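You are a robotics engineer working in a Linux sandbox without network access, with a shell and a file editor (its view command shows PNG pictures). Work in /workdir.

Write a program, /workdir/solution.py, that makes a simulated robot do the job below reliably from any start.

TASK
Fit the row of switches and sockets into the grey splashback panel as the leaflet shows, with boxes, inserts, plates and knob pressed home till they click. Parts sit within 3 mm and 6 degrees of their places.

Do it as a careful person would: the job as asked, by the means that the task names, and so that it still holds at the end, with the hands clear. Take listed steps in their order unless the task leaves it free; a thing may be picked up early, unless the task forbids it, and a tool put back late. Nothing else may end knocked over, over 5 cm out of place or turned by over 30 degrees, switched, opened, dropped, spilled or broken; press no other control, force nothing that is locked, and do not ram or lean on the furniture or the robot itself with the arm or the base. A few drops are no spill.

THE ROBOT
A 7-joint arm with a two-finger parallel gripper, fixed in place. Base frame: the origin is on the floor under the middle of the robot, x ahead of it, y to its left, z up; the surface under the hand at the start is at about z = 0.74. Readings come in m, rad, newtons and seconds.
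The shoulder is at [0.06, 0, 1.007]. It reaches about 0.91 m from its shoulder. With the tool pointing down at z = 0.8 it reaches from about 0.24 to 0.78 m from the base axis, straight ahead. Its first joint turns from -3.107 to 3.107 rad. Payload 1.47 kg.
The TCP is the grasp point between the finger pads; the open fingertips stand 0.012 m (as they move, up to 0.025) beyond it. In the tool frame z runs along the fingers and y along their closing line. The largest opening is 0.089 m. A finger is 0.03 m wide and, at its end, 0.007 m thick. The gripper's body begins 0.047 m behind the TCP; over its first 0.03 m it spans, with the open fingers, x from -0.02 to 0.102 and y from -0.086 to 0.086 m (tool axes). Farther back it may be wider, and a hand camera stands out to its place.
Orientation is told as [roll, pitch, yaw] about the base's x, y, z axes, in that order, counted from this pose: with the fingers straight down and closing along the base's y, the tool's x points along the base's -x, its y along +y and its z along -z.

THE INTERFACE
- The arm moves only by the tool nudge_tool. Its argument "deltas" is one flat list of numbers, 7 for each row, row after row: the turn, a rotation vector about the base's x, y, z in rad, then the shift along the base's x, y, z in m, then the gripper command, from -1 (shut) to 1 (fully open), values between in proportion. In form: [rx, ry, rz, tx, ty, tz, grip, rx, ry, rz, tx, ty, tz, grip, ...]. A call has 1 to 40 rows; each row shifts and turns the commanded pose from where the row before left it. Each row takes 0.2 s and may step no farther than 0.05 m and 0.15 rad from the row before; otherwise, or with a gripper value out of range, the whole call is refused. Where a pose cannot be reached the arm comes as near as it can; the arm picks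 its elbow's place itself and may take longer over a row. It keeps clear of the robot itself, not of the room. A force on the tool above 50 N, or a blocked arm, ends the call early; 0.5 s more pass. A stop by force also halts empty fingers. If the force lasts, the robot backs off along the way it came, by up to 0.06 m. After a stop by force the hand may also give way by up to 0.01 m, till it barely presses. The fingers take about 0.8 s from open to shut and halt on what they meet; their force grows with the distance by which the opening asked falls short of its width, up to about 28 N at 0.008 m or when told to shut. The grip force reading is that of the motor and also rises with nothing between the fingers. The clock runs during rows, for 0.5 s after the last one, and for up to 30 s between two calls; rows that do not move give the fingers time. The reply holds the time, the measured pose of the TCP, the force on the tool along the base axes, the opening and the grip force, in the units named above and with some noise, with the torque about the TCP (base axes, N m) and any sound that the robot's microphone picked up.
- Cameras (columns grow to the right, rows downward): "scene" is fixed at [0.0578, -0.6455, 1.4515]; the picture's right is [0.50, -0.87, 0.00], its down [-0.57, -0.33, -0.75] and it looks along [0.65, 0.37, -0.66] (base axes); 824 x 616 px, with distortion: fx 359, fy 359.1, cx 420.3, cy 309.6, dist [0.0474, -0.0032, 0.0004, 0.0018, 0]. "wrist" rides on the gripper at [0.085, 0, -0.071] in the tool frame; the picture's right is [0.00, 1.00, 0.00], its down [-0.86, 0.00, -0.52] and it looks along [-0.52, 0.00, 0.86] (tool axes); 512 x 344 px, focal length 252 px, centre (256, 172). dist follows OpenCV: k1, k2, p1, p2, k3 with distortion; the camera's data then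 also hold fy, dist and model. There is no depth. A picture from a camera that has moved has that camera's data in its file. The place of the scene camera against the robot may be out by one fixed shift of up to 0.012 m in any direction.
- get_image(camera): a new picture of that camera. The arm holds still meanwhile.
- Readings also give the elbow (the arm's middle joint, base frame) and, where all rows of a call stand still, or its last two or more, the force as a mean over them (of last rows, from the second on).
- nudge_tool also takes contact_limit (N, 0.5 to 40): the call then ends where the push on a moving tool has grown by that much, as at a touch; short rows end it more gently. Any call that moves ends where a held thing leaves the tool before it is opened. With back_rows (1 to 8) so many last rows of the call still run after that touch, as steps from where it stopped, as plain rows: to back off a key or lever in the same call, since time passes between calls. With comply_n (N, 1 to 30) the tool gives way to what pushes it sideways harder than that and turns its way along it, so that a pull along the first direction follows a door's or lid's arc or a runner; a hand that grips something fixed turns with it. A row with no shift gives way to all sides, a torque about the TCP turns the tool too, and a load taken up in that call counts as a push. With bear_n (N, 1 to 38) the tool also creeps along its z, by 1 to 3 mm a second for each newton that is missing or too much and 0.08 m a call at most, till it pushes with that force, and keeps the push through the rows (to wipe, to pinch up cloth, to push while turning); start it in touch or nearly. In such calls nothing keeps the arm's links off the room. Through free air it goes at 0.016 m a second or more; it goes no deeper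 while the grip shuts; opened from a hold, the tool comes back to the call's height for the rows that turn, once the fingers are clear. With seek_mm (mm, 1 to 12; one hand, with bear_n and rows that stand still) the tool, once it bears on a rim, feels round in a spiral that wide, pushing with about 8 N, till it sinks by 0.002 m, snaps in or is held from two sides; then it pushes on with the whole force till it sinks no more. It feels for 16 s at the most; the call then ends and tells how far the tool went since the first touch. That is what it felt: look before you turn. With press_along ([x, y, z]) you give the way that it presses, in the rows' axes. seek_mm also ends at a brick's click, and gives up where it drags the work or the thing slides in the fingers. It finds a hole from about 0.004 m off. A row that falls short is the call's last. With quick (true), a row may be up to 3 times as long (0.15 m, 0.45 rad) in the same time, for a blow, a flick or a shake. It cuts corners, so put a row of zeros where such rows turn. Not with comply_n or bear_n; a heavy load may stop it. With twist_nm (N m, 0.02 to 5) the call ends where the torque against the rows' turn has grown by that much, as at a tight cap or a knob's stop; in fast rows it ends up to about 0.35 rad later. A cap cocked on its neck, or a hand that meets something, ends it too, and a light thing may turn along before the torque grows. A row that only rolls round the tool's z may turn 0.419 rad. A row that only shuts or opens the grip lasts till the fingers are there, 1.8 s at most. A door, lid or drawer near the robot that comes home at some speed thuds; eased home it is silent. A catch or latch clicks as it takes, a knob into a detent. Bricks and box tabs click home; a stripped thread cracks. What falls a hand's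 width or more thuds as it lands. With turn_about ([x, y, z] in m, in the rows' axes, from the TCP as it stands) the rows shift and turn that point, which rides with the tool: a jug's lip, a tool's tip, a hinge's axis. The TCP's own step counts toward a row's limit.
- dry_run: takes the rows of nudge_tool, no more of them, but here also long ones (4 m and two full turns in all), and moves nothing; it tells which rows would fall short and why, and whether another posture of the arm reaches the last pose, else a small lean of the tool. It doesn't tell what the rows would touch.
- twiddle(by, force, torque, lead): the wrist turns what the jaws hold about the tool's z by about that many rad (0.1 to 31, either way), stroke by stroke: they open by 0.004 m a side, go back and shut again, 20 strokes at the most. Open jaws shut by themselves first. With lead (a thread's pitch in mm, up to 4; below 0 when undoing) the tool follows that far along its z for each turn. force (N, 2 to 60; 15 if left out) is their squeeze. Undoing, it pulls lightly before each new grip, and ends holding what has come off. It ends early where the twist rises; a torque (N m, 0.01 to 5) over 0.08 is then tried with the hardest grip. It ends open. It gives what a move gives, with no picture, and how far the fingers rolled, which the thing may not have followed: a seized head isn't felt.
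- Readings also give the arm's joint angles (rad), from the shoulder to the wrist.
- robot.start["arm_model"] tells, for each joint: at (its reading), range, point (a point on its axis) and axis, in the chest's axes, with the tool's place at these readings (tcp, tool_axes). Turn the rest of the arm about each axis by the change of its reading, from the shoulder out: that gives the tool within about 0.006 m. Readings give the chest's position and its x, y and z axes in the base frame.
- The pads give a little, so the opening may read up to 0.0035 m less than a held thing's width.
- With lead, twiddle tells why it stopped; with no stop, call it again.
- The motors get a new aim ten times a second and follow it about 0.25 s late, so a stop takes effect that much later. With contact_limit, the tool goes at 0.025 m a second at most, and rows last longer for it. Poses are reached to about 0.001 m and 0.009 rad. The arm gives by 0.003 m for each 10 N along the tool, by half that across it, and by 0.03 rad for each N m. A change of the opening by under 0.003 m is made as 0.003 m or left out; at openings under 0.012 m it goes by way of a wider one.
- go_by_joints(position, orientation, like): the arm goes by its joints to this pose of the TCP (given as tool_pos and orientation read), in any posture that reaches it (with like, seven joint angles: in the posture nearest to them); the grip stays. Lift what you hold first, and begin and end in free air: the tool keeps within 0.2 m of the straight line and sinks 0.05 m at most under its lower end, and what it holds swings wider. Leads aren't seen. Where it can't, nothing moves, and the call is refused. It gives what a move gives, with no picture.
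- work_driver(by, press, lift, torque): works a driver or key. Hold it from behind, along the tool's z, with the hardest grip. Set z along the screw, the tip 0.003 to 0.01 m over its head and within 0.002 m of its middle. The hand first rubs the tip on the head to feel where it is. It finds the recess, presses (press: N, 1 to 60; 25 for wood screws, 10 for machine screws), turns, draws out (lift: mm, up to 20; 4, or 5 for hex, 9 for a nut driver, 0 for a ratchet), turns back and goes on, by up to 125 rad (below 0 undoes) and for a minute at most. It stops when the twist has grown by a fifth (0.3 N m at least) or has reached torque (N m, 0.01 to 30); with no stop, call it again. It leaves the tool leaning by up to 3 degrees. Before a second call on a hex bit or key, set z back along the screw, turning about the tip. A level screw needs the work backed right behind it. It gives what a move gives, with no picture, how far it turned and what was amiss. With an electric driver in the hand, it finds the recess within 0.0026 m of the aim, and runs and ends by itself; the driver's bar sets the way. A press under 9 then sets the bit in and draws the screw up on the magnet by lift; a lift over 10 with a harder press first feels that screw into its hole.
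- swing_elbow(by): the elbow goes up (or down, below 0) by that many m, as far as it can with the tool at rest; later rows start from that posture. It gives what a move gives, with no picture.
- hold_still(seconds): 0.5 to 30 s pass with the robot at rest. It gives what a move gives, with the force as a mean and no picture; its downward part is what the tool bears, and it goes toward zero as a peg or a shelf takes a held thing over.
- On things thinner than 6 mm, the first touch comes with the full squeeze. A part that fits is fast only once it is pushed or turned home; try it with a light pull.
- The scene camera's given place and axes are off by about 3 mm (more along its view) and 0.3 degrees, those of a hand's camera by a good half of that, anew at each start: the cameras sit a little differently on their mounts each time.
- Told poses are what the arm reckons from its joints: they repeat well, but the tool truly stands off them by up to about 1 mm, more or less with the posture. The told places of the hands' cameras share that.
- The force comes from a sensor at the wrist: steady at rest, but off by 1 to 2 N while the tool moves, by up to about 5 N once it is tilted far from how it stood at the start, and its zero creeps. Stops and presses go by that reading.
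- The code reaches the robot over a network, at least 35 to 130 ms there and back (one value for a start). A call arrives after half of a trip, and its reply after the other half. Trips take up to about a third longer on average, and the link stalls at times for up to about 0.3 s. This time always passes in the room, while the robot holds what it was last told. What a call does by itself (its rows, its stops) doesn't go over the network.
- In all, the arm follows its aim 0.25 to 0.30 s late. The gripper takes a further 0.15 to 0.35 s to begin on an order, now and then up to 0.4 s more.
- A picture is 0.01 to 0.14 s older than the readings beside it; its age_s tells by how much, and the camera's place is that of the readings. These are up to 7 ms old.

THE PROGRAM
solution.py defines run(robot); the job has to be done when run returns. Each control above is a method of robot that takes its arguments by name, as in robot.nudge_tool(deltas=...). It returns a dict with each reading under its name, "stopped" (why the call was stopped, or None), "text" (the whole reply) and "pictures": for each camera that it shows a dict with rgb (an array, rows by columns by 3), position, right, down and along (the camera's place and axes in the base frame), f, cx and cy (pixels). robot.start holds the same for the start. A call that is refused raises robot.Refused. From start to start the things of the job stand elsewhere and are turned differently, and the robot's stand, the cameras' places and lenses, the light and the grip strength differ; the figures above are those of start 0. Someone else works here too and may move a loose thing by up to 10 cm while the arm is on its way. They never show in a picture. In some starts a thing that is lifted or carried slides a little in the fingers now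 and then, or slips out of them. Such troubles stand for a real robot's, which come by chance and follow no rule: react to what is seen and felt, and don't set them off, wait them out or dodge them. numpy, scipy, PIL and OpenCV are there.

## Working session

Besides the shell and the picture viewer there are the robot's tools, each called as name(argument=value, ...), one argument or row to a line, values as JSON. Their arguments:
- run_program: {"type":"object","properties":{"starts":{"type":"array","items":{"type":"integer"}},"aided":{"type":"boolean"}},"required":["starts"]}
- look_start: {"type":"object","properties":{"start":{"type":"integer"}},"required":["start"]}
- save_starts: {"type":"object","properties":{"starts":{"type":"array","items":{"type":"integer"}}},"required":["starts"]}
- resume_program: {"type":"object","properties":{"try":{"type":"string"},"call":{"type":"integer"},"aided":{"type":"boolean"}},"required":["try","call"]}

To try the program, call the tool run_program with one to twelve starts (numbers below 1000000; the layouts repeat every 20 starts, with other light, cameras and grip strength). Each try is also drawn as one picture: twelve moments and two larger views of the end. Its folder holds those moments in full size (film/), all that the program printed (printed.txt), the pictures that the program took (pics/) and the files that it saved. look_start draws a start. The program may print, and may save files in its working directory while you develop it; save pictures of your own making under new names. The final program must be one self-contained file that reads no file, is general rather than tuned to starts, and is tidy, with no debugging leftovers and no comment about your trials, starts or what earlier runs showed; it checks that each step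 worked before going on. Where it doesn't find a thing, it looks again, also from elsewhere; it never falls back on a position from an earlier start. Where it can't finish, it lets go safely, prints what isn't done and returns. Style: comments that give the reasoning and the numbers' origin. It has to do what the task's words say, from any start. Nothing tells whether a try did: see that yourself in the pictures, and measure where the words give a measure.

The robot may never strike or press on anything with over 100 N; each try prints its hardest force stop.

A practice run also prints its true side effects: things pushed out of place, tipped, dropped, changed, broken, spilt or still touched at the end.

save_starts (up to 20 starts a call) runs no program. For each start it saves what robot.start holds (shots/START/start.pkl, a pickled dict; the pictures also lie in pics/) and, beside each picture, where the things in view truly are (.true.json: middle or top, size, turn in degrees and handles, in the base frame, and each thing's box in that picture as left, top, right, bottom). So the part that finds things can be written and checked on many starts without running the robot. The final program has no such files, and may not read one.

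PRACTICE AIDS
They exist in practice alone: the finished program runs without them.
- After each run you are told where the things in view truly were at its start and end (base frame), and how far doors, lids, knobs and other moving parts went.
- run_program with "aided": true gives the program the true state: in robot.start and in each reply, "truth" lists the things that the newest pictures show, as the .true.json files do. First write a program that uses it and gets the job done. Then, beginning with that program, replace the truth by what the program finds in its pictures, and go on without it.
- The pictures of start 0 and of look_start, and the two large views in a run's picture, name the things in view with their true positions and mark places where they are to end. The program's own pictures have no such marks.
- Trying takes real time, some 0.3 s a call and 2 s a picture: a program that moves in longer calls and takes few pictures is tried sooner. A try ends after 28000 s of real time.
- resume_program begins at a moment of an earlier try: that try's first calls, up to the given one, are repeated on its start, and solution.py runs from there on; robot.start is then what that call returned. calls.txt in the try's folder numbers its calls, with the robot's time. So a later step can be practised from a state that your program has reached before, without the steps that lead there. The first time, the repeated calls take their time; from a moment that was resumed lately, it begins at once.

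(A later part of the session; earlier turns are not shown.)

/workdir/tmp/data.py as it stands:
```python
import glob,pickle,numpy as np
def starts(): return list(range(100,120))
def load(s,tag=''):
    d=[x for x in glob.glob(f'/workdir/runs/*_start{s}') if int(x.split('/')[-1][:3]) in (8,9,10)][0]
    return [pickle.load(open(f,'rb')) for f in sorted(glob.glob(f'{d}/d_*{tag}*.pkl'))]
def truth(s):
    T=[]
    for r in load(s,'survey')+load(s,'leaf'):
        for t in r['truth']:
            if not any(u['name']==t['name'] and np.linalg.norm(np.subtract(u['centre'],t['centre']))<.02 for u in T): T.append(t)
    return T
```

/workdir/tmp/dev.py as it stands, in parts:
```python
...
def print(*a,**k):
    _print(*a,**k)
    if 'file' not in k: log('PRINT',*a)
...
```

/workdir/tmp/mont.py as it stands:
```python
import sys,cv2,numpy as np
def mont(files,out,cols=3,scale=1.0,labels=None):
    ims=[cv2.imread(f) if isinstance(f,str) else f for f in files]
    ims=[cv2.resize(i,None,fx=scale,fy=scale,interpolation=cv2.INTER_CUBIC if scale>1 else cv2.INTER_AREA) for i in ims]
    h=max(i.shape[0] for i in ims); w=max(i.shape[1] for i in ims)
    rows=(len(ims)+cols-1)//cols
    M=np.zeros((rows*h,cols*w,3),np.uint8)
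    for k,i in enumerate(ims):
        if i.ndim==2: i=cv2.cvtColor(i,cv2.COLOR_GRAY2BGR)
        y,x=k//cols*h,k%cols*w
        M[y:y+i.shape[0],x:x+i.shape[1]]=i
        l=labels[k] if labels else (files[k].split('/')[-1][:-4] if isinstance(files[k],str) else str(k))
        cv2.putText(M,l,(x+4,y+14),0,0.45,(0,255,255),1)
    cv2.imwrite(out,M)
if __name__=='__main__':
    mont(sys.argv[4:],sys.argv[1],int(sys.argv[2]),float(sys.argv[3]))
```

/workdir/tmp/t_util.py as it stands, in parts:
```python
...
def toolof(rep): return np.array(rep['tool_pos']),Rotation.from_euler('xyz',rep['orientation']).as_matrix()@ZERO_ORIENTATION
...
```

```bash
cd /workdir && cat src/50_handle.py src/60_fit.py tmp/dev.py tmp/mk.sh
```

```text
# ---------------------------------------------------------------------------------------------
# Gripping.  A part is fitted from an upright grip.  One that lies out of reach of that, or too
# near something else, is first taken with a leaning or off-centre grip and laid on a free spot.
# ---------------------------------------------------------------------------------------------
HOVER = 0.09                # the last look at a part is from this far above its grip
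Grasp = namedtuple("Grasp", "p R opening upright")


class Handler(Bench):
    def fitting_axes(self, held, goal):
        """The tool's axes that bring a held part to `goal`, the least twisted of those in reach."""
        if held.kind.round:
            level = rot(np.cross(held.R[:, 2], -UP))        # undoes a tilt in the fingers
            options = [tool_axes(self.panel.yaw + np.pi / 2) @ level]
        else:
            options = [goal.R @ rot_z(2 * np.pi * way / held.kind.ways) @ held.R.T
                       for way in range(held.kind.ways)]
        options = [(abs(to_polar(goal.p, R)[5]), R) for R in options]
        twist, R = min(options, key=lambda option: option[0])
        return R if twist < TWIST_LIMIT - 0.3 else None

    def grip_pose(self, thing, heading, lean, shift):
        """Where the pads cover the part's middle (moved by `shift`) with their lowest corner at
        the height that the kind allows."""
        kind, R = thing.kind, tool_axes(heading, lean)
        low = kind.fit.tips if lean == 0 or kind in INSERTS else kind.fit.tips / 2 + 0.001
        depth, slope = kind.outlines[0].top - low, np.tan(abs(lean)) + 1e-6
        inward = (min(depth / slope, 0.03 * np.cos(lean)) - depth * slope) / 2
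        side = 1.0 if lean >= 0 else -1.0
        corner = thing.p + (shift - side * inward) * unit(heading) + low * UP
        return corner - R @ [-side * 0.015, 0.0, tip_length(kind.fit.width)], R

    def plan_grasp(self, thing, goal):
        """The best free grip on a part that is to go to `goal`, or None."""
        kind, width = thing.kind, thing.kind.fit.width
        obstacles = [o for o in self.obstacles(but=thing) if o.distance(thing.p) < 0.2]
        if kind.round:
            headings, skews, shifts = azimuth(thing.p) + np.arange(-11, 12) / 4, [0.0], [0.0, 0.007]
        else:
            headings = thing.yaw + np.arange(np.pi / 2, 2.4 * np.pi, kind.repeats)
            skews, shifts = [0.0, 0.15, -0.15, 0.3, -0.3], [0.0, 0.007, 0.014]
        shifts = shifts + [-shift for shift in shifts[1:]]
        hands = {gap: hand_points(width + 2 * gap) for gap in (0.008, 0.004)}
        for upright in (True, False):
            best, least = None, np.inf
            for heading, skew, lean, shift in product(
                    headings, [0.0] if upright else skews,
                    [0.0] if upright else np.arange(-7, 8) * 0.14, shifts[:]):
                p, R = self.grip_pose(thing, heading + skew, lean, shift)
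                cost = (2 * abs(lean) + 4 * abs(skew) + 60 * abs(shift)
                        + 0.2 * abs(to_polar(p, R)[5]))
                if cost > least or not (reachable(p, R) and reachable(p + 0.07 * UP, R)):
                    continue
                if upright:
                    fitting = self.fitting_axes(thing.seen_from(p, R), goal)
                    if fitting is None or abs(shift) > 0.01:
                        continue
                    cost += 0.2 * abs(to_polar(goal.p, fitting)[5])
                # The part should not be hidden behind the panel in the last look at it.
                cost += 1.5 * np.mean(screened(thing.corners(), p + HOVER * UP + R @ CAMERA_AT,
                                               self.panel))
                for gap, hand in hands.items():
                    points = p + hand @ R.T
                    room = min([0.012] + [o.distance(points).min() for o in obstacles])
                    total = cost + 120 * (0.012 - room) + 150 * (0.008 - gap)
                    if room > 0.002 and points[-40:, 2].min() > TABLE + 0.012 and total < least:
                        best, least = Grasp(p, R, width + 2 * gap, upright), total
            if best:
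                return best
        return None

    def approach(self, thing, goal):
        """Goes over a part and looks at it again, until the grip suits what is seen.  Gives the
        part and the grip, or None if it is not there."""
        grasp = self.plan_grasp(thing, goal)
        for _ in range(4):
            if grasp is None:
                raise Trouble(f"there is no room to grip the {thing.kind.name}")
            self.arm.set_opening(MAX_OPENING)
            self.travel(grasp.p + HOVER * UP, grasp.R)
            seen = [t for t in self.notice(self.look(), thing.p, 0.16) if t.kind is thing.kind]
            if not seen:
                self.loose = [t for t in self.loose if t is not thing]
                return None
            thing = max(seen, key=lambda t: t.score - 3 * np.linalg.norm(t.p - thing.p))
            last, grasp = grasp, self.plan_grasp(thing, goal)
            if grasp and thing.score > 0.55 and np.linalg.norm(grasp.p - last.p) < 0.03:
                return thing, grasp
        self.loose.remove(thing)
        return None

    def grip(self, thing, grasp):
        """Lowers the open fingers round the part, shuts them and checks what they hold."""
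        arm, width = self.arm, thing.kind.fit.width
        arm.set_opening(grasp.opening)
        self.travel(grasp.p + 0.055 * UP, grasp.R)
        arm.settle(*arm.aim)
        if not arm.line(grasp.p, step=0.005, contact_limit=6.0) and arm.p[2] > grasp.p[2] + 0.002:
            arm.rise(0.05)
            raise Trouble(f"the fingers met something beside the {thing.kind.name}")
        arm.set_opening(0.0)
        if abs(arm.opening - width) > 0.005:
            arm.set_opening(max(grasp.opening, arm.opening + 0.006))
            arm.rise(0.05)
            raise Trouble(f"the fingers did not close on the {thing.kind.name} as they should")
        self.loose.remove(thing)
        # The pads centre the part and square it up.
        held = thing.seen_from(arm.p, arm.R)
        held.p[1] = 0.0
        if not thing.kind.round:
            askew = wrap(thing.yaw - np.arctan2(arm.R[1, 1], arm.R[0, 1]), np.pi / 2)
            held.R = arm.R.T @ rot_z(-askew) @ thing.R
        self.held = held

    def let_go(self, gap=0.004):
        """Opens the fingers and lifts them off the part; gives the part."""
        arm = self.arm
        thing, self.held = self.held.moved(arm.p, arm.R), None
        arm.set_opening(min(arm.opening + 2 * gap, MAX_OPENING))
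        arm.rise(0.03, step=0.01)
        return thing

    def lay_aside(self):
        """Lays the held part on the nearest spot with room round it for an upright grip."""
        arm, thing = self.arm, self.held.moved(self.arm.p, self.arm.R)
        obstacles, stance = self.obstacles(), to_polar(*arm.aim)
        spots = ground_grid(self.panel.p, 0.7, 0.02, TABLE).reshape(-1, 3)
        reach = np.linalg.norm((spots - SHOULDER)[:, :2], axis=1)
        room = np.min([o.distance(spots) for o in obstacles], 0) - np.max(thing.kind.half)
        cost = np.linalg.norm(spots - thing.p, axis=1) - 8 * np.minimum(room, 0.055)
        usable = (self.ground.find_simplex(spots[:, :2]) >= 0) & (reach < 0.69) & (room > 0.01)
        for spot in spots[usable][np.argsort(cost[usable])]:
            R = rot_z(azimuth(spot) - stance[0]) @ arm.aim[1]
            p = spot - R @ self.held.p
            if reachable(p, R) and self.clearance(p + self.body() @ R.T, obstacles) > 0.008:
                break
        else:
            raise Trouble(f"there is no free spot for the {thing.kind.name}")
        self.travel(p + 0.012 * UP, R)
        arm.feel_down(0.016, limit=3.0)
        self.check_hold()
        thing = self.let_go()
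        thing = Thing(thing.kind, at_height(thing.p, TABLE), rot_z(thing.yaw))
        thing.match = thing.likeness = thing.visible = 1.0
        self.loose.append(thing)

    def fetch(self, goal):
        """Ends with a part of the goal's kind in an upright grip."""
        surveys = 0
        for _ in range(12):
            candidates = self.candidates(goal.kind)
            if not candidates:
                if surveys == 2:
                    break
                surveys += 1
                self.survey()
                continue
            # Of the boxes, take the one nearest to the robot: that makes room for the others.
            sure = candidates[:self.still_wanted(goal.kind)]
            found = self.approach(min(sure, key=lambda t: radius(t.p) - t.score), goal)
            if found:
                self.grip(*found)
                if found[1].upright:
                    return
                self.lay_aside()
        raise Missing(f"the {goal.kind.name} is not to be found")


# ---------------------------------------------------------------------------------------------
# Fitting.
# ---------------------------------------------------------------------------------------------
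# The leaflet's steps, with each part's place in the row from left to right.
STEPS = [[(BOX, x) for x in SLOTS], list(zip(INSERTS, SLOTS)), [(FRAME, 0.0)],
         list(zip(PLATES, SLOTS)), [(KNOB, SLOTS[1])]]


class Fitter(Handler):
    def measure_held(self, goal):
        """Looks at the part in the fingers, in front of the row so that it stands out."""
        arm, kind = self.arm, self.held.kind
        R = self.fitting_axes(self.held, goal)
        self.travel(goal.world([0.0, -0.09, 0.1 - kind.fit.seat]) - R @ self.held.p, R)
        view = self.look()
        view.show_between_fingers()
        # It can slide along the pads and turn about their closing line, and hardly otherwise.
        freedom = np.r_[np.abs(self.held.R.T) @ [0.002, 0.0004, 0.0015],
                        np.abs(self.held.R.T) @ [0.04 if kind is BOX else 0.01, 0.04, 0.01]]
        best = None
        for slid, pitch in product((0.0, 0.004, -0.004), (0.0, 0.12, -0.12)):
            guess = Thing(kind, self.held.p + slid * UP, self.held.R).moved(np.zeros(3), rot([0, pitch, 0]))
            guess.p += tip_length(arm.opening) * (UP - rot([0, pitch, 0]) @ UP)
            thing = view.fit(guess.moved(arm.p, arm.R), freedom, reaches=(9, 6, 4, 2.5, 1.5, 1.5))
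            if best is None or thing.match > best.match + 0.05:
                best = thing
            if best.match > 0.8:
                break
        if best.match > 0.45:
            self.held = best.seen_from(arm.p, arm.R)
        return best.match > 0.45

    def lower_in(self, goal):
        """Lowers the held part into its place, feeling for it if it lands on the rim.  Tells
        whether it went in."""
        arm, fit = self.arm, self.held.kind.fit
        R = self.fitting_axes(self.held, goal)
        seated = goal.p - R @ self.held.p
        self.travel(seated + (fit.rim + 0.004 - fit.seat) * UP, R)
        arm.settle(*arm.aim)

        def short():
            return arm.p[2] - seated[2] - (fit.release - fit.seat)

        arm.feel_down(short() + 0.001)
        self.check_hold()
        if short() > 0.0035:
            arm.bear(9.0, seek_mm=4.0)
            arm.ease()
            self.check_hold()
            if short() > 0.0035:
                arm.feel_down(short() + 0.001)
        return short() < 0.0035

    def press_home(self, goal):
        """Presses on the part's middle, harder step by step, until it clicks."""
        arm, fit = self.arm, goal.kind.fit
        arm.rise(max(goal.p[2] + goal.kind.height + 0.012 - arm.tip_height, 0.0))
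        arm.set_opening(fit.spread)
        pad = goal.world([0.0, 0.0, fit.pad])
        arm.settle(at_height(pad, arm.p[2]), arm.aim[1])
        if arm.feel_down(arm.tip_height - pad[2] + 0.005, limit=4.0):
            arm.rise(0.05)
            raise Trouble(f"the {goal.kind.name} is not in its place")
        if arm.tip_height < pad[2] + 0.008:
            for force in (22.0, 30.0, 38.0):
                if not arm.clicked:
                    arm.bear(force)
        proud = arm.tip_height - pad[2]
        arm.ease()
        arm.rise(goal.kind.height - fit.pad + 0.02)
        if not arm.clicked or abs(proud) > 0.003:
            raise Trouble(f"the {goal.kind.name} did not click home")

    def bed_frame(self, goal):
        """The frame has no catch: it drops over the inserts' metal plates.  Feels both ends, and
        rubs one that stands high about until it drops."""
        arm = self.arm
        arm.set_opening(0.0)
        for x in (-0.141, 0.141, -0.141, 0.141):
            pad = goal.world([x, 0.0, FRAME.height])
            self.travel(pad + (0.012 + tip_length(0.0)) * UP, tool_axes(goal.yaw + np.pi / 2))
            arm.feel_down(0.018, limit=4.0)
            high = arm.tip_height - pad[2]
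            log('frame end', x, high)
            arm.rise(0.015)
            if x > 0:
                break

    def fit_part(self, goal):
        self.fetch(goal)
        self.arm.clicked = False
        for _ in range(3):
            self.measure_held(goal)
            if self.lower_in(goal):
                break
            self.arm.rise(0.03, step=0.01)
        else:
            self.lay_aside()
            raise Trouble(f"the {goal.kind.name} does not go in")
        self.let_go(0.0025 if goal.kind is FRAME else 0.004)
        self.fitted.append(goal)
        if goal.kind is FRAME:
            self.bed_frame(goal)
        else:
            self.press_home(goal)

    def do_job(self):
        """Gives the names of the parts that could not be fitted."""
        self.measure_panel()
        self.survey()
        for step in STEPS:
            for kind, x in step:
                goal = Thing(kind, self.panel.world([x, 0.0, kind.fit.seat]), self.panel.R)
                for _ in range(5):
                    try:
                        self.fit_part(goal)
                        break
                    except Missing as trouble:
                        print(trouble)
                        return
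                    except Trouble as trouble:
                        print(trouble)
                        if goal in self.fitted:
                            break
                        if self.held:
                            self.lay_aside()


def run(robot):
    fitter = Fitter(robot)
    try:
        fitter.do_job()
    except Trouble as trouble:
        print(trouble)
    fitter.arm.set_opening(MAX_OPENING)
    fitter.look_down(azimuth(fitter.panel.p), radius(fitter.panel.p))

# ------------------------------------------------------------------ dev harness
import pickle,time,traceback,functools
np.set_printoptions(precision=1,suppress=True,linewidth=200)
_L=open('log.txt','w'); _D={'n':0,'calls':0,'truth':None,'job':None,'t':0}
def _f(x):
    if isinstance(x,(float,np.floating)): return '%.4f'%x
    return str(x)
def log(*a): print('[%d|%.0f]'%(_D['calls'],_D['t']),*map(_f,a),file=_L,flush=True)
_print=print
def print(*a,**k):
    _print(*a,**k)
    if 'file' not in k: log('PRINT',*a)
class _Robot:
    def __init__(s,r): s._r=r; s.start=r.start; s.Refused=r.Refused
    def __getattr__(s,name):
        f=getattr(s._r,name)
        def g(**k):
            r=f(**k); _D['calls']+=1; _D['t']=r.get('t',_D['t'])
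            if 'truth' in r: _D['truth']=r['truth']
            st=r.get('stopped')
            if st and 'changed by as much' not in st: log('STOPPED',name,st[:230])
            if r.get('heard'): log('heard',r['heard'])
            if 'short' in r['text'] or 'seek_mm' in k: log('TEXT',r['text'].split('chest axes')[-1].split('\n',1)[-1][:400].replace('\n',' / '))
            if name=='get_image':
                j=_D['job']; _D['n']+=1; a=j.arm; who=[f.name for f in traceback.extract_stack()[:-1] if f.name not in('look','w','look_down')][-1]
                pickle.dump(dict(pic=r['pictures'][k['camera']],truth=r.get('truth'),reply={k:v for k,v in a.reply.items() if k not in('truth','pictures')},tag=who,mount=j.mount,gains=j.gains,panel=j.panel and (j.panel.p,j.panel.R),held=j.held and (j.held.kind.name,j.held.p,j.held.R),fitted=[(t.kind.name,t.p) for t in j.fitted]),open('d_%03d_%s.pkl'%(_D['n'],who),'wb'))
            return r
        return g
def _true(thing):
    key=thing.kind.name.split(); T=[t for t in _D['truth'] or [] if key[0] in t['name'] and key[-1] in t['name']]
    if not T: return None
    return min(T,key=lambda t:np.linalg.norm(t['centre']-thing.p))
def _err(thing):
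    t=_true(thing)
    if t is None: return 'no truth'
    e=np.array(t['centre'])-thing.world([0,0,thing.kind.height/2])
    return 'true-est %s yaw %.1f tilt %s'%(_D['job'].panel.R.T@e*1e3,0 if thing.kind.round else np.degrees(wrap(np.radians(t['yaw'])-thing.yaw,2*np.pi/thing.kind.ways)),t['tilt'])
def _after(cls,name,fn):
    f=getattr(cls,name)
    def w(self,*a,**k):
        t0=time.time(); before=self.held if hasattr(self,'held') else None
        try: r=f(self,*a,**k)
        except Trouble as e: log('TROUBLE in',name,e); raise
        fn(self,r,a,before,time.time()-t0); return r
    setattr(cls,name,w)
def _mp(s,r,a,b,dt):
    log('panel',s.panel.p*1e3,'yaw',s.panel.yaw,'mount',s.mount*1e3,'gains',np.round(s.gains,3)*100,'%.0fs'%dt)
_after(Fitter,'measure_panel',_mp)
def _sv(s,r,a,b,dt):
    log('survey %.0fs'%dt,[(t.kind.name[:5],round(float(t.score),2)) for t in s.loose])
_after(Fitter,'survey',_sv)
def _ap(s,r,a,b,dt):
    if not r: log('approach',a[0].kind.name,'NOT THERE'); return
    t,g=r; c=to_polar(g.p,g.R)
    log('approach #%d'%_D['n'],t.kind.name,'score %.2f'%t.score,_err(t),'r %.2f lean %.2f twist %.2f'%(c[1],np.hypot(c[3],c[4]),c[5]),'open %.0f'%(g.opening*1e3),'upright' if g.upright else 'RELOCATE','%.1fs'%dt)
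_after(Fitter,'approach',_ap)
_after(Fitter,'grip',lambda s,r,a,b,dt:log('  grip %.1f'%(s.arm.opening*1e3),'F',s.arm.force,'q',np.array(s.arm.reply['joint angles'])))
def _mh(s,r,a,b,dt):
    t=s.held.moved(s.arm.p,s.arm.R)
    log('  held #%d'%_D['n'],r,'shift',(s.held.p-b.p)*1e3,'turn',turn_between(b.R,s.held.R)*1e3,_err(t),'open %.1f'%(s.arm.opening*1e3))
_after(Fitter,'measure_held',_mh)
def _li(s,r,a,b,dt):
    t=s.held.moved(s.arm.p,s.arm.R); log('  lower',r,a[0].local(t.p)*1e3,'F',s.arm.force)
_after(Fitter,'lower_in',_li)
_after(Fitter,'press_home',lambda s,r,a,b,dt:log('  pressed',_err(a[0])))
_after(Fitter,'lay_aside',lambda s,r,a,b,dt:log('  laid aside at',s.panel.local(s.loose[-1].p)*1e3))
_bear=Arm.bear
def _b(s,force,**k):
    z=s.tip_height; _bear(s,force,**k); log('    bear',force,k,'tip %.1f -> %.1f'%((z-_D['job'].panel.p[2])*1e3,(s.tip_height-_D['job'].panel.p[2])*1e3),s.force)
Arm.bear=_b
_init=Fitter.__init__
def _i(s,robot): _D['job']=s; _init(s,robot)
Fitter.__init__=_i
_run=run
def run(robot):
    t0=time.time()
    try: _run(_Robot(robot))
    except Exception: log(traceback.format_exc()); raise
    j=_D['job']; bad=[]
    if _D['truth']:
        L=[t for t in _D['truth'] if t['name']=='leaflet']
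        if L and j.leaflet: log('leaflet est-true',j.panel.R.T@(j.leaflet.p-L[0]['centre'])*1e3,'yaw',np.degrees(wrap(j.leaflet.yaw-np.radians(L[0]['yaw']),np.pi)))
        for step in STEPS[2:]:
            for kind,x in step:
                g=Thing(kind,j.panel.world([x,0,kind.fit.seat]),j.panel.R); t=_true(g); log('final',kind.name,_err(g),t and t['foot_top_z'])
                if t is None or np.linalg.norm(t['centre']-g.world([0,0,kind.height/2]))>0.002 or t['tilt']>1 or (not kind.round and abs(wrap(np.radians(t['yaw'])-g.yaw,2*np.pi/kind.ways))>.05): bad.append(kind.name)
    log('RESULT','fitted',len(j.fitted),'bad',bad,'real %.0fs'%(time.time()-t0))
#!/bin/bash
# usage: mk.sh experiment.py -> solution.py = library + experiment
cat /workdir/src/[0-8]*.py "$@" > /workdir/solution.py
```

```bash
cd /workdir && cat runs/017_start116/log.txt | cut -c1-260; ls runs; cat tmp/show.py tmp/t_util.py
```

```text
[26|44] panel [567.9 -20.6 740.1] yaw -1.5707 mount [-0.1 -0.4 -2.3 -1.5  0.3  0.7] gains [ 98.2 100.  102.5] 31s
[47|87] survey 43s [('black', 1.0), ('blue ', 0.91), ('knob', 0.19), ('cover', 0.75), ('knob', 0.38), ('knob', 0.17), ('knob', 0.19), ('box', 0.96), ('box', 1.0), ('box', 1.0), ('knob', 0.38), ('socke', 0.21), ('box', 1.0), ('dimme', 0.93), ('aeria', 0.88), ('
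[49|96] approach #21 box score 1.00 true-est [-0.3  0.3 -0.5] yaw 0.0 tilt 0 r 0.47 lean 0.00 twist -0.00 open 86 upright 5.2s
[55|106]   grip 67.5 F [ 0.1 -0.3  0. ] q [ 0.3  0.3  0.4  2.2 -0.2  0.6  0.2]
[57|110]   held #22 True shift [-0.4  0.2  0.9] turn [-4.1  3.1  0. ] true-est [0.1 0.6 0.5] yaw 0.0 tilt 0 open 67.5
[60|115]   lower True [-0.5 -0.1 17.9] F [ 0.1  0.  -0.4]
[70|131] heard snap
[70|131]     bear 22.0000 {} tip 26.2 -> 24.7 [-10.7  -3.1  23.3]
[72|133]   pressed true-est [-0.1  0.2 -0.3] yaw 0.0 tilt 0
[75|138] approach #23 box score 0.98 true-est [-0.4  0.2 -0.5] yaw 0.0 tilt 0 r 0.57 lean 0.00 twist -0.25 open 86 upright 4.0s
[83|150]   grip 67.5 F [-0.1 -0.1 -0.3] q [ 0.5  0.6  0.4  1.8 -0.3  0.8  0.5]
[85|157]   held #24 True shift [-0.4  0.3  0. ] turn [-0.  8.  0.] true-est [-0.4 -0.5 -0.5] yaw 0.0 tilt 0 open 67.5
[91|165]   lower True [ 0.1 -0.3 17.4] F [-0.2 -0.2 -0.1]
[101|180]     bear 22.0000 {} tip 26.4 -> 25.7 [-10.7   0.2  22.9]
[102|182] heard snap
[102|182]     bear 30.0000 {} tip 25.7 -> 24.4 [-16.    0.2  30.3]
[104|184]   pressed true-est [-0.1  0.2 -0.3] yaw 0.0 tilt 0
[107|190] approach #25 box score 0.98 true-est [-0.7 -0.2 -0.5] yaw 0.0 tilt 0 r 0.63 lean 0.00 twist 0.00 open 86 upright 4.6s
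[114|201]   grip 69.6 F [0.8 0.1 2.5] q [ 0.5  0.8  0.3  1.5 -0.3  0.9  0.2]
[116|208]   held #26 True shift [ 0.7  0.  -0.2] turn [-0.8  8.2  0. ] true-est [-0.8 -0.2  0. ] yaw 0.0 tilt 0 open 69.6
[123|222] STOPPED nudge_tool stopped in row 4: it sank and bears again, or is held from two sides; the commanded pose is now the measured one
[123|222] TEXT stopped in row 4: it sank and bears again, or is held from two sides; the commanded pose is now the measured one
[123|222]     bear 9.0000 {'seek_mm': 4.0} tip 75.0 -> 68.7 [1.4 0.1 0.4]
[125|224]   lower False [ 0.5  5.1 24. ] F [ 0.4 -0.1  0.2]
[128|228]   held #27 True shift [-7.6 -0.2 -1.5] turn [  10.7 -223.3   -0.2] true-est [-0.9 -0.2  0. ] yaw 0.0 tilt 13 open 69.6
[134|236]   lower True [-0.5 -0.3 18.7] F [-0.4 -0.1  1.3]
[141|249]     bear 22.0000 {} tip 29.4 -> 10.5 [ 0.  -0.2 -0.3]
[142|250]     bear 30.0000 {} tip 10.5 -> 5.3 [-7.   0.6 27.3]
[143|252]     bear 38.0000 {} tip 5.3 -> 5.4 [-9.9  1.7 37.7]
[145|254] TROUBLE in press_home the box did not click home
[145|254] PRINT the box did not click home
[148|258] approach #28 box score 1.00 true-est [-0.5 -0.3 -0.5] yaw 0.0 tilt 0 r 0.65 lean 0.00 twist -0.00 open 86 upright 3.3s
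[156|270]   grip 67.5 F [ 0.1 -0.3 -0.1] q [-0.1  0.8  0.   1.4 -0.   0.9  0. ]
[158|274]   held #29 True shift [ 0.2  0.3 -0.1] turn [0.3 7.5 0. ] true-est [-0.   0.7  0.2] yaw 0.0 tilt 0 open 67.5
[164|282]   lower True [ 0.  -0.7 16.9] F [ 0.1 -0.2 -0.4]
[174|297] heard snap
[174|297]     bear 22.0000 {} tip 26.4 -> 24.6 [-10.2   3.1  21.8]
[176|299]   pressed true-est [-0.1  0.1 -0.3] yaw 0.0 tilt 0
[179|304] approach #30 red insert score 0.98 true-est [-0.9  0.3  0. ] yaw -0.4 tilt 0 r 0.56 lean 0.00 twist 0.51 open 58 upright 4.0s
[185|316]   grip 41.9 F [ 0.  -0.3  0.3] q [-0.4  0.5 -0.1  1.9  0.   0.8 -0.5]
[187|322]   held #31 True shift [-1.1  0.3  0.4] turn [2.1 5.3 2.1] true-est [-0.5  0.7  0.7] yaw -0.1 tilt 0 open 41.9
[193|331]   lower True [-0.2 -0.3  0.8] F [-0.6 -0.6  0.4]
[203|344] heard snap
[203|344]     bear 22.0000 {} tip 72.7 -> 71.2 [-10.5  -2.   22.5]
[205|346]   pressed true-est [-1.1  0.2 -0.1] yaw -0.0 tilt 0
[208|351] approach #32 blue insert score 0.97 true-est [-0.9  0.4  0. ] yaw -0.0 tilt 0 r 0.43 lean 0.00 twist 0.33 open 58 upright 4.9s
[216|364]   grip 41.9 F [ 0.1 -0.1  0.2] q [-0.4  0.2 -0.2  2.4  0.1  0.6 -0.4]
[218|368]   held #33 True shift [-0.8  0.1  0.9] turn [-2.6  1.2 -0.2] true-est [-0.6  0.6  1.1] yaw -0.1 tilt 0 open 41.9
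[224|376]   lower True [ 0.2 -0.2  0.4] F [-0.5  0.8 -0.1]
[234|389]     bear 22.0000 {} tip 72.6 -> 72.4 [-10.2  -0.4  23.6]
[235|391] heard snap
[235|391]     bear 30.0000 {} tip 72.4 -> 71.3 [-15.3  -0.5  30.1]
[237|394]   pressed true-est [-0.1  0.2 -0.1] yaw -0.0 tilt 0
[240|400] approach #34 black insert score 0.97 true-est [-0.3  0.1  0. ] yaw 0.3 tilt 0 r 0.61 lean 0.00 twist 0.61 open 58 upright 3.7s
[245|409]   grip 41.9 F [-0.1  0.   0. ] q [-0.6  0.7 -0.1  1.6  0.1  0.8 -0.7]
[247|414]   held #35 True shift [-0.4  0.3  0.2] turn [ 4.6 11.4  4.9] true-est [-0.3  0.7  0.2] yaw 0.6 tilt 0 open 41.9
[250|420]   lower True [-0.3 -0.2  1.4] F [-0.5 -0.2  1.6]
[260|433] heard snap
[260|433]     bear 22.0000 {} tip 72.5 -> 71.2 [-10.4   0.1  22.8]
[262|435]   pressed true-est [-1.1  0.1 -0.1] yaw -0.0 tilt 0
[265|440] approach #36 green insert score 0.94 true-est [-0.9  0.2  0. ] yaw -0.2 tilt 0 r 0.51 lean 0.00 twist -0.56 open 58 upright 3.6s
[270|449]   grip 41.9 F [-0.2  0.2 -0.1] q [-0.5  0.4 -0.3  2.1  0.2  0.7  0.4]
[272|453]   held #37 True shift [-0.4  0.4 -0. ] turn [ 5.  18.1  0.5] true-est [-0.4  0.8  0.3] yaw -0.0 tilt 0 open 41.9
[276|460]   lower True [-0.2  0.3  1.5] F [ 0.5 -0.4  2.1]
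[284|471] heard snap
[284|471]     bear 22.0000 {} tip 72.8 -> 71.3 [-11.3   1.9  22.1]
[286|473]   pressed true-est [-1.1  0.1 -0.1] yaw -0.0 tilt 0
[289|478] approach #38 cover frame score 0.92 true-est [-0.2 -0.1  0. ] yaw 0.2 tilt 0 r 0.40 lean 0.00 twist -0.10 open 31 upright 4.9s
[296|490]   grip 15.2 F [-0.2  0.1  0.2] q [-0.   0.1  0.1  2.5 -0.   0.5  0.1]
[298|492]   held #39 True shift [-0.   0.3 -0. ] turn [-0.9 -6.8  0.8] true-est [-0.6 -0.1  0.5] yaw 0.1 tilt 1 open 15.2
[301|497]   lower True [0.1 0.3 4.5] F [-0.6  0.3  2. ]
[302|498] heard pop, pop
[303|500] heard snap, snap
[306|505] frame end -0.1410 0.0004
[309|511] frame end 0.1410 0.0005
[313|517] approach #40 rocker plate score 1.00 true-est [-1.1  0.2  0.2] yaw 0.0 tilt 0 r 0.73 lean 0.14 twist -0.43 open 71 RELOCATE 3.6s
[321|529]   grip 54.4 F [-0.2 -0.1  0.3] q [-0.5  1.1 -0.3  0.9  0.2  1.   0.4]
[325|536]   laid aside at [359.8 -19.7  -0.1]
[328|542] approach #41 rocker plate score 1.00 true-est [-0.2  0.2  0.2] yaw 0.2 tilt 0 r 0.62 lean 0.00 twist 1.15 open 71 upright 3.7s
[336|553]   grip 54.7 F [ 0.3 -0.5  0.4] q [-0.7  0.7  0.   1.6 -0.   0.8 -1.1]
[338|560]   held #42 True shift [-0.2  0.   1.7] turn [ 10.3 -20.6  -1.2] true-est [ 0.8 -0.4  2.1] yaw 0.0 tilt 0 open 54.7
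[343|566]   lower True [-0.7 -0.2  1. ] F [1.  1.2 0.2]
[350|577] heard snap
[350|577]     bear 22.0000 {} tip 79.7 -> 77.9 [-10.5  -2.9  21.6]
[352|579]   pressed true-est [-1.1  0.2  0.1] yaw -0.0 tilt 0
[355|584] approach #43 dimmer plate score 1.00 true-est [-0.8 -0.5 -0.2] yaw -0.4 tilt 0 r 0.61 lean 0.00 twist -0.66 open 71 upright 2.9s
[360|593]   grip 54.4 F [ 0.1 -0.4  0.5] q [ 0.3  0.7  0.2  1.6 -0.2  0.8  0.8]
[362|598]   held #44 True shift [-0.3  0.1  0.3] turn [-7.8 -2.3 -3.4] true-est [-0.3  0.7  0.8] yaw -0.7 tilt 0 open 54.4
[365|603]   lower True [-1.1 -0.2  4.5] F [-0.1 -0.1  0.9]
[375|616] heard snap
[375|616]     bear 22.0000 {} tip 80.4 -> 76.4 [-10.1  -2.   22.4]
[377|618]   pressed true-est [-2.1  0.2 -0.4] yaw -0.0 tilt 0
[380|623] approach #45 socket plate score 1.00 true-est [-0.6 -0.1  0.3] yaw 0.4 tilt 0 r 0.68 lean 0.00 twist -1.32 open 71 upright 3.4s
[388|635]   grip 54.4 F [-0.1 -0.4  0.4] q [-0.4  1.  -0.2  1.1  0.2  1.1  1.2]
[390|640]   held #46 True shift [-1.4  0.4  0.7] turn [-1.2  1.8  3.5] true-est [-0.8  0.6  1.2] yaw 0.5 tilt 0 open 54.4
[397|665] TEXT : [[1.0, 0.0, 0.0001], [0.0, 1.0, 0.0], [-0.0001, 0.0, 1.0]]
[397|665]     bear 9.0000 {'seek_mm': 4.0} tip 75.0 -> 73.4 [1.3 0.2 8.6]
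[398|666]   lower True [-0.5 -0.5  3.4] F [ 4.1 -0.5  3. ]
[408|679] TROUBLE in press_home the socket plate did not click home
[408|679] PRINT the socket plate did not click home
[411|684] approach #47 aerial plate score 1.00 true-est [-0.4  0.3  0.3] yaw 0.0 tilt 0 r 0.70 lean 0.00 twist 0.97 open 71 upright 3.1s
[416|693]   grip 54.4 F [-0.1 -0.7  0.5] q [ 0.3  1.1  0.3  0.9 -0.3  1.1 -0.9]
[418|700]   held #48 True shift [-0.2  0.1  0.7] turn [ 2.1 -9.1 -1.4] true-est [-0.6  0.4  1.3] yaw 0.0 tilt 0 open 54.4
[421|705]   lower True [-0.4 -0.2  4.7] F [ 0.  -0.2  0.1]
[431|718]     bear 22.0000 {} tip 80.7 -> 80.2 [-8.6  1.6 22.5]
[432|719] heard snap
[432|719]     bear 30.0000 {} tip 80.2 -> 79.2 [-13.7   2.5  30.2]
[434|721]   pressed true-est [-1.1  0.1  0.2] yaw -0.0 tilt 0
[437|727] approach #49 knob score 0.84 true-est [-1.2 -0.3 -0.5] yaw 0.0 tilt 0 r 0.69 lean 0.00 twist -0.00 open 48 upright 3.6s
[445|738]   grip 32.0 F [-0.2 -0.5  0.8] q [-0.7  1.  -0.2  1.1  0.2  1.  -0.1]
[447|746]   held #50 True shift [-4.5  0.6  3.1] turn [ -8.7 -87.   -0.7] true-est [-0.6  3.4  3.7] yaw 0.0 tilt 0 open 32.0
[454|763] STOPPED nudge_tool stopped in row 4: it sank and bears again, or is held from two sides; the commanded pose is now the measured one
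[454|763] TEXT stopped in row 4: it sank and bears again, or is held from two sides; the commanded pose is now the measured one
[454|763]     bear 9.0000 {'seek_mm': 4.0} tip 90.0 -> 80.0 [ 0.1 -0.6  1.9]
[455|764]   lower True [-1.  -2.6 -3.2] F [ 0.1 -0.6  1.3]
[465|776]     bear 22.0000 {} tip 94.3 -> 92.5 [-11.4  -1.5  22.1]
[466|778] heard snap
[466|778]     bear 30.0000 {} tip 92.5 -> 92.3 [-14.8  -0.8  30.7]
[468|780]   pressed true-est [-2.1  0.2 -0.6] yaw 0.0 tilt 0
[471|784] leaflet est-true [-113.4  122.5   -4.4] yaw -0.6532
[471|784] final cover frame true-est [-1.6  0.1 -0.1] yaw -0.0 tilt 0 [0.797, 0.809]
[471|784] final rocker plate true-est [-1.1  0.2  0.1] yaw -0.0 tilt 0 [0.804, 0.819]
[471|784] final dimmer plate true-est [-2.1  0.2 -0.4] yaw -0.0 tilt 0 [0.804, 0.816]
[471|784] final socket plate true-est [-1.1  0.1  2.2] yaw -0.0 tilt 8 [0.802, 0.825]
[471|784] final aerial plate true-est [-1.1  0.1  0.2] yaw -0.0 tilt 0 [0.804, 0.819]
[471|784] final knob true-est [-2.1  0.2 -0.6] yaw 0.0 tilt 0 [0.817, 0.832]
[471|784] RESULT fitted 14 bad ['dimmer plate', 'socket plate', 'knob'] real 659s
002_start1
003_start1
004_start13
005_start16
006_start16
007_start15
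008_start100
008_start101
009_start102
009_start103
009_start104
009_start105
009_start106
009_start107
009_start108
009_start109
009_start110
010_start111
010_start112
010_start113
010_start114
010_start115
010_start116
010_start117
010_start118
010_start119
011_start116
012_start112
013_start112
014_start112
015_start112
016_start112
017_start116
import pickle,glob,sys,numpy as np,cv2
sys.path.insert(0,'/workdir/tmp')
from mont import mont
d=glob.glob(f'/workdir/runs/{sys.argv[1]}*')[0]
fs=[f for f in sorted(glob.glob(d+'/d_*.pkl')) if any(t in f.split('/')[-1] for t in sys.argv[4:])]
mont([pickle.load(open(f,'rb'))['pic']['rgb'][:,:,::-1].copy() for f in fs],'/workdir/tmp/a.png',int(sys.argv[2]),float(sys.argv[3]),[f.split('/')[-1][2:-4] for f in fs])
import sys,glob
sys.path.insert(0,'/workdir/tmp')
import data
from mont import mont
for f in sorted(glob.glob('/workdir/src/[0-8]*.py')): exec(compile(open(f).read(),f,'exec'))
np.set_printoptions(precision=2,suppress=True,linewidth=200)
def toolof(rep): return np.array(rep['tool_pos']),Rotation.from_euler('xyz',rep['orientation']).as_matrix()@ZERO_ORIENTATION
def gains_of(s):
    c=np.median([bench_colour(r['pic']['rgb']) for r in data.load(s,'survey')],0)
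    return BENCH_TINT/(c/c[1])
def views(s,tag,mount=np.zeros(6)):
    g=gains_of(s); out=[]
    for r in data.load(s,tag):
        v=View(r['pic'],toolof(r['reply']),r['reply']['opening'],g,mount); v.rec=r; out.append(v)
    return out
def draw(v,things,scale=2,screens=()):
    im=np.clip(v.picture['rgb'][:,:,::-1]*(0.6+0.4*v.clear[...,None]),0,255).astype(np.uint8)
    im=cv2.resize(im,None,fx=scale,fy=scale,interpolation=cv2.INTER_CUBIC)
    for t in things:
        P,g,r,s,_=v.edges(t,1.5,screens)
        for p,rr,ss in zip(v.project(P),r,s):
            c=(0,255,0) if abs(rr)<.8 and ss>.025 else (255,0,255)
            cv2.circle(im,tuple(np.round((p+0.5)*scale-0.5).astype(int)),1,c,-1)
        cv2.putText(im,'%s %.2f'%(t.kind.name[:5],t.match),tuple((v.project(t.p)*scale).astype(int)),0,0.45,(0,255,255),1)
    return im
def kind_of(n):
    if 'box' in n: return BOX
    if 'insert' in n: return [k for k in INSERTS if k.name.split()[0]==n.split()[0]][0]
    if 'plate' in n: return [k for k in PLATES if k.name==n][0]
    if 'knob' in n: return KNOB
    if 'frame' in n: return FRAME
```

View /workdir/start0/pics/000_scene.png

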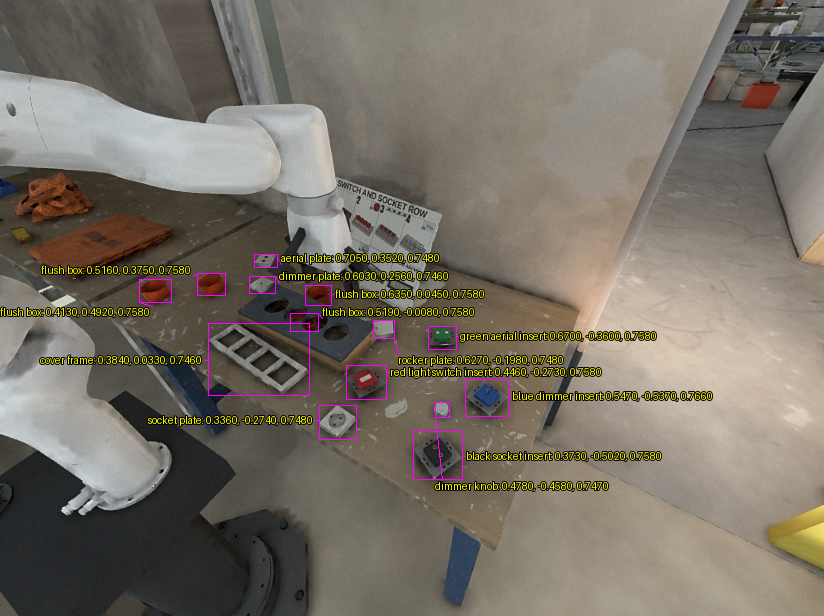

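```bash
cd /workdir && ls runs/017_start116 | head -80; python3 tmp/show.py 017 3 1.0 d_022 d_025 d_026 d_027 d_029 d_031 d_035 d_046 d_050; cat runs/017_start116/printed.txt | tail -40 | cut -c1-400
```

```text
calls.txt
d_001_measure_panel.pkl
d_002_measure_panel.pkl
d_003_measure_panel.pkl
d_004_measure_panel.pkl
d_005_measure_panel.pkl
d_006_measure_panel.pkl
d_007_measure_panel.pkl
d_008_measure_panel.pkl
d_009_measure_panel.pkl
d_010_measure_panel.pkl
d_011_survey.pkl
d_012_survey.pkl
d_013_survey.pkl
d_014_survey.pkl
d_015_survey.pkl
d_016_survey.pkl
d_017_survey.pkl
d_018_survey.pkl
d_019_survey.pkl
d_020_survey.pkl
d_021_approach.pkl
d_022_measure_held.pkl
d_023_approach.pkl
d_024_measure_held.pkl
d_025_approach.pkl
d_026_measure_held.pkl
d_027_measure_held.pkl
d_028_approach.pkl
d_029_measure_held.pkl
d_030_approach.pkl
d_031_measure_held.pkl
d_032_approach.pkl
d_033_measure_held.pkl
d_034_approach.pkl
d_035_measure_held.pkl
d_036_approach.pkl
d_037_measure_held.pkl
d_038_approach.pkl
d_039_measure_held.pkl
d_040_approach.pkl
d_041_approach.pkl
d_042_measure_held.pkl
d_043_approach.pkl
d_044_measure_held.pkl
d_045_approach.pkl
d_046_measure_held.pkl
d_047_approach.pkl
d_048_measure_held.pkl
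d_049_approach.pkl
d_050_measure_held.pkl
d_051_run.pkl
film
film.png
log.txt
pics
printed.txt
solution.py
the box did not click home
the socket plate did not click home
```

View /workdir/tmp/a.png

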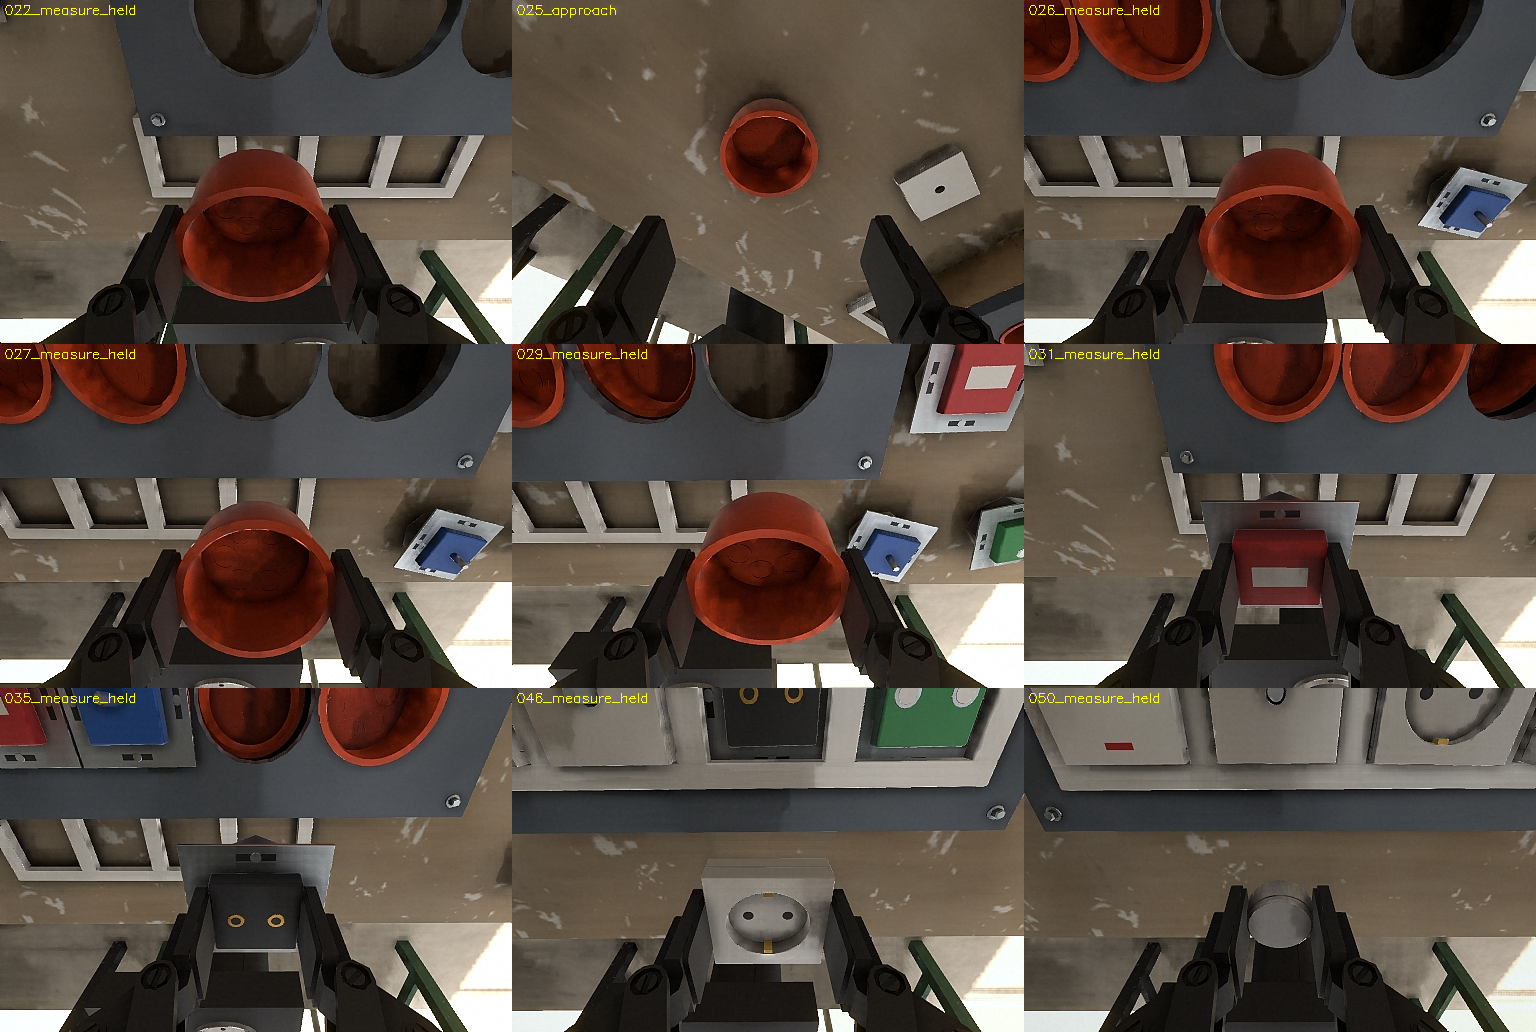

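```bash
cd /workdir && cat > tmp/q1.py <<'E'
import pickle,glob,numpy as np
from t_util import *
for run in ['017','011','012','013','014','015','016']:
    d=glob.glob(f'/workdir/runs/{run}*')[0]
    for f in sorted(glob.glob(d+'/d_*.pkl')):
        r=pickle.load(open(f,'rb'))
        rep=r['reply']
        if 0.064<rep['opening']<0.072 and r.get('truth'):
            p,R=toolof(rep)
            T=[t for t in r['truth'] if 'box' in t['name']]
            t=min(T,key=lambda t:np.linalg.norm(t['centre']-p))
            print(run,f.split('/')[-1],'open %.1f'%(rep['opening']*1e3),'rel yaw %.1f'%((t['yaw']-np.degrees(np.arctan2(R[1,1],R[0,1])))%180),t['tilt'],t.get('size'))
print(t)
E
cd tmp && python3 q1.py; grep -h -i "box\|grip" ../runs/01[1-6]*/log.txt | cut -c1-200 | head -40
```

```text
017 d_022_measure_held.pkl open 67.5 rel yaw 13.2 0 [0.07, 0.07, 0.037]
017 d_024_measure_held.pkl open 67.5 rel yaw 46.1 0 [0.07, 0.07, 0.037]
017 d_026_measure_held.pkl open 69.6 rel yaw 58.9 0 [0.07, 0.07, 0.037]
017 d_027_measure_held.pkl open 69.6 rel yaw 56.9 13 [0.07, 0.07, 0.037]
017 d_029_measure_held.pkl open 67.5 rel yaw 76.4 0 [0.07, 0.07, 0.037]
012 d_10_hand.pkl open 68.5 rel yaw 49.2 0 [0.07, 0.07, 0.037]
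012 d_14_hand.pkl open 69.2 rel yaw 123.7 1 [0.07, 0.07, 0.037]
013 d_10_hand.pkl open 68.5 rel yaw 49.0 0 [0.07, 0.07, 0.037]
013 d_13_hand.pkl open 69.6 rel yaw 123.0 0 [0.07, 0.07, 0.037]
013 d_16_hand.pkl open 67.2 rel yaw 135.2 4 [0.07, 0.07, 0.037]
013 d_19_hand.pkl open 68.7 rel yaw 50.1 0 [0.07, 0.07, 0.037]
{'name': 'flush box', 'centre': [0.454, 0.277, 0.828], 'size': [0.07, 0.07, 0.037], 'yaw': 5.0, 'tilt': 0, 'foot_top_z': [0.809, 0.846]}grep: ../runs/01[1-6]*/log.txt: No such file or directory
```

```bash
cd /workdir && sed -n '1,3p;50,75p;296,312p;380,410p' runs/017_start116/calls.txt | cut -c1-220; python3 - <<'E'
import pickle
r=pickle.load(open('/workdir/runs/017_start116/d_022_measure_held.pkl','rb'))
print(r['reply'])
E
```

```text
1 0.8 s nudge_tool
2 4.2 s go_by_joints
3 6.2 s nudge_tool
50 97.8 s nudge_tool
51 99.1 s nudge_tool
52 99.9 s nudge_tool
53 100.8 s nudge_tool
54 103.9 s nudge_tool
55 105.9 s nudge_tool
56 109.6 s nudge_tool
57 109.8 s get_image
58 111.9 s nudge_tool
59 112.8 s nudge_tool
60 115.0 s nudge_tool
61 116.3 s nudge_tool
62 117.7 s nudge_tool
63 118.6 s nudge_tool
64 120.5 s nudge_tool
65 121.4 s nudge_tool
66 122.2 s nudge_tool
67 123.1 s nudge_tool
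68 124.0 s nudge_tool
69 129.2 s nudge_tool
70 130.7 s nudge_tool
71 131.8 s nudge_tool
72 132.8 s nudge_tool
73 134.7 s nudge_tool
74 138.2 s nudge_tool
75 138.3 s get_image
296 490.1 s nudge_tool
297 492.1 s nudge_tool
298 492.3 s get_image
299 494.4 s nudge_tool
300 495.2 s nudge_tool
301 497.1 s nudge_tool
302 498.4 s nudge_tool
303 499.9 s nudge_tool
304 501.1 s nudge_tool
305 503.2 s nudge_tool
306 505.2 s nudge_tool
307 506.0 s nudge_tool
308 508.9 s nudge_tool
309 510.9 s nudge_tool
310 511.8 s nudge_tool
311 513.8 s nudge_tool
312 517.0 s nudge_tool
380 623.5 s get_image
381 625.5 s nudge_tool
382 626.8 s nudge_tool
383 627.6 s nudge_tool
384 628.5 s nudge_tool
385 629.4 s nudge_tool
386 630.2 s nudge_tool
387 633.3 s nudge_tool
388 635.3 s nudge_tool
389 640.4 s nudge_tool
390 640.5 s get_image
391 642.8 s nudge_tool
392 643.6 s nudge_tool
393 644.5 s nudge_tool
394 645.4 s nudge_tool
395 646.2 s nudge_tool
396 647.8 s nudge_tool
397 665.1 s nudge_tool
398 666.2 s nudge_tool
399 667.9 s nudge_tool
400 669.4 s nudge_tool
401 670.2 s nudge_tool
402 671.9 s nudge_tool
403 672.8 s nudge_tool
404 673.7 s nudge_tool
405 674.5 s nudge_tool
406 676.6 s nudge_tool
407 677.7 s nudge_tool
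408 678.6 s nudge_tool
409 680.3 s nudge_tool
410 683.9 s nudge_tool
{'stopped': None, 'text': "t: 109.6\ntool_pos: [0.4777, 0.0862, 0.88]\norientation: [0.0, -0.003, 3.138]\ncontact_force: [0.3, 0.2, -0.6]\nwrist_torque: [-0.04, 0.05, -0.01]\nopening: 0.0675\nfinger_force: 27.8\njoint angles: [-0.017, -0.021, 0.22, 2.332, 0.009, 0.833, 0.201]\nelbow: [0.1049, 0.011, 1.301]\njoints allow a turn about the tool's z of: [2.793, -3.142]\nchest position: [-0.0001, -0.0001, 1.0071]\nchest axes: [[1.0, 0.0, 0.0], [0.0, 1.0, 0.0], [0.0, 0.0, 1.0]]", 't': 109.6, 'tool_pos': [0.4777, 0.0862, 0.88], 'orientation': [0.0, -0.003, 3.138], 'contact_force': [0.3, 0.2, -0.6], 'wrist_torque': [-0.04, 0.05, -0.01], 'opening': 0.0675, 'finger_force': 27.8, 'joint angles': [-0.017, -0.021, 0.22, 2.332, 0.009, 0.833, 0.201], 'elbow': [0.1049, 0.011, 1.301], "joints allow a turn about the tool's z of": [2.793, -3.142], 'chest position': [-0.0001, -0.0001, 1.0071], 'chest axes': [[1.0, 0.0, 0.0], [0.0, 1.0, 0.0], [0.0, 0.0, 1.0]]}
```

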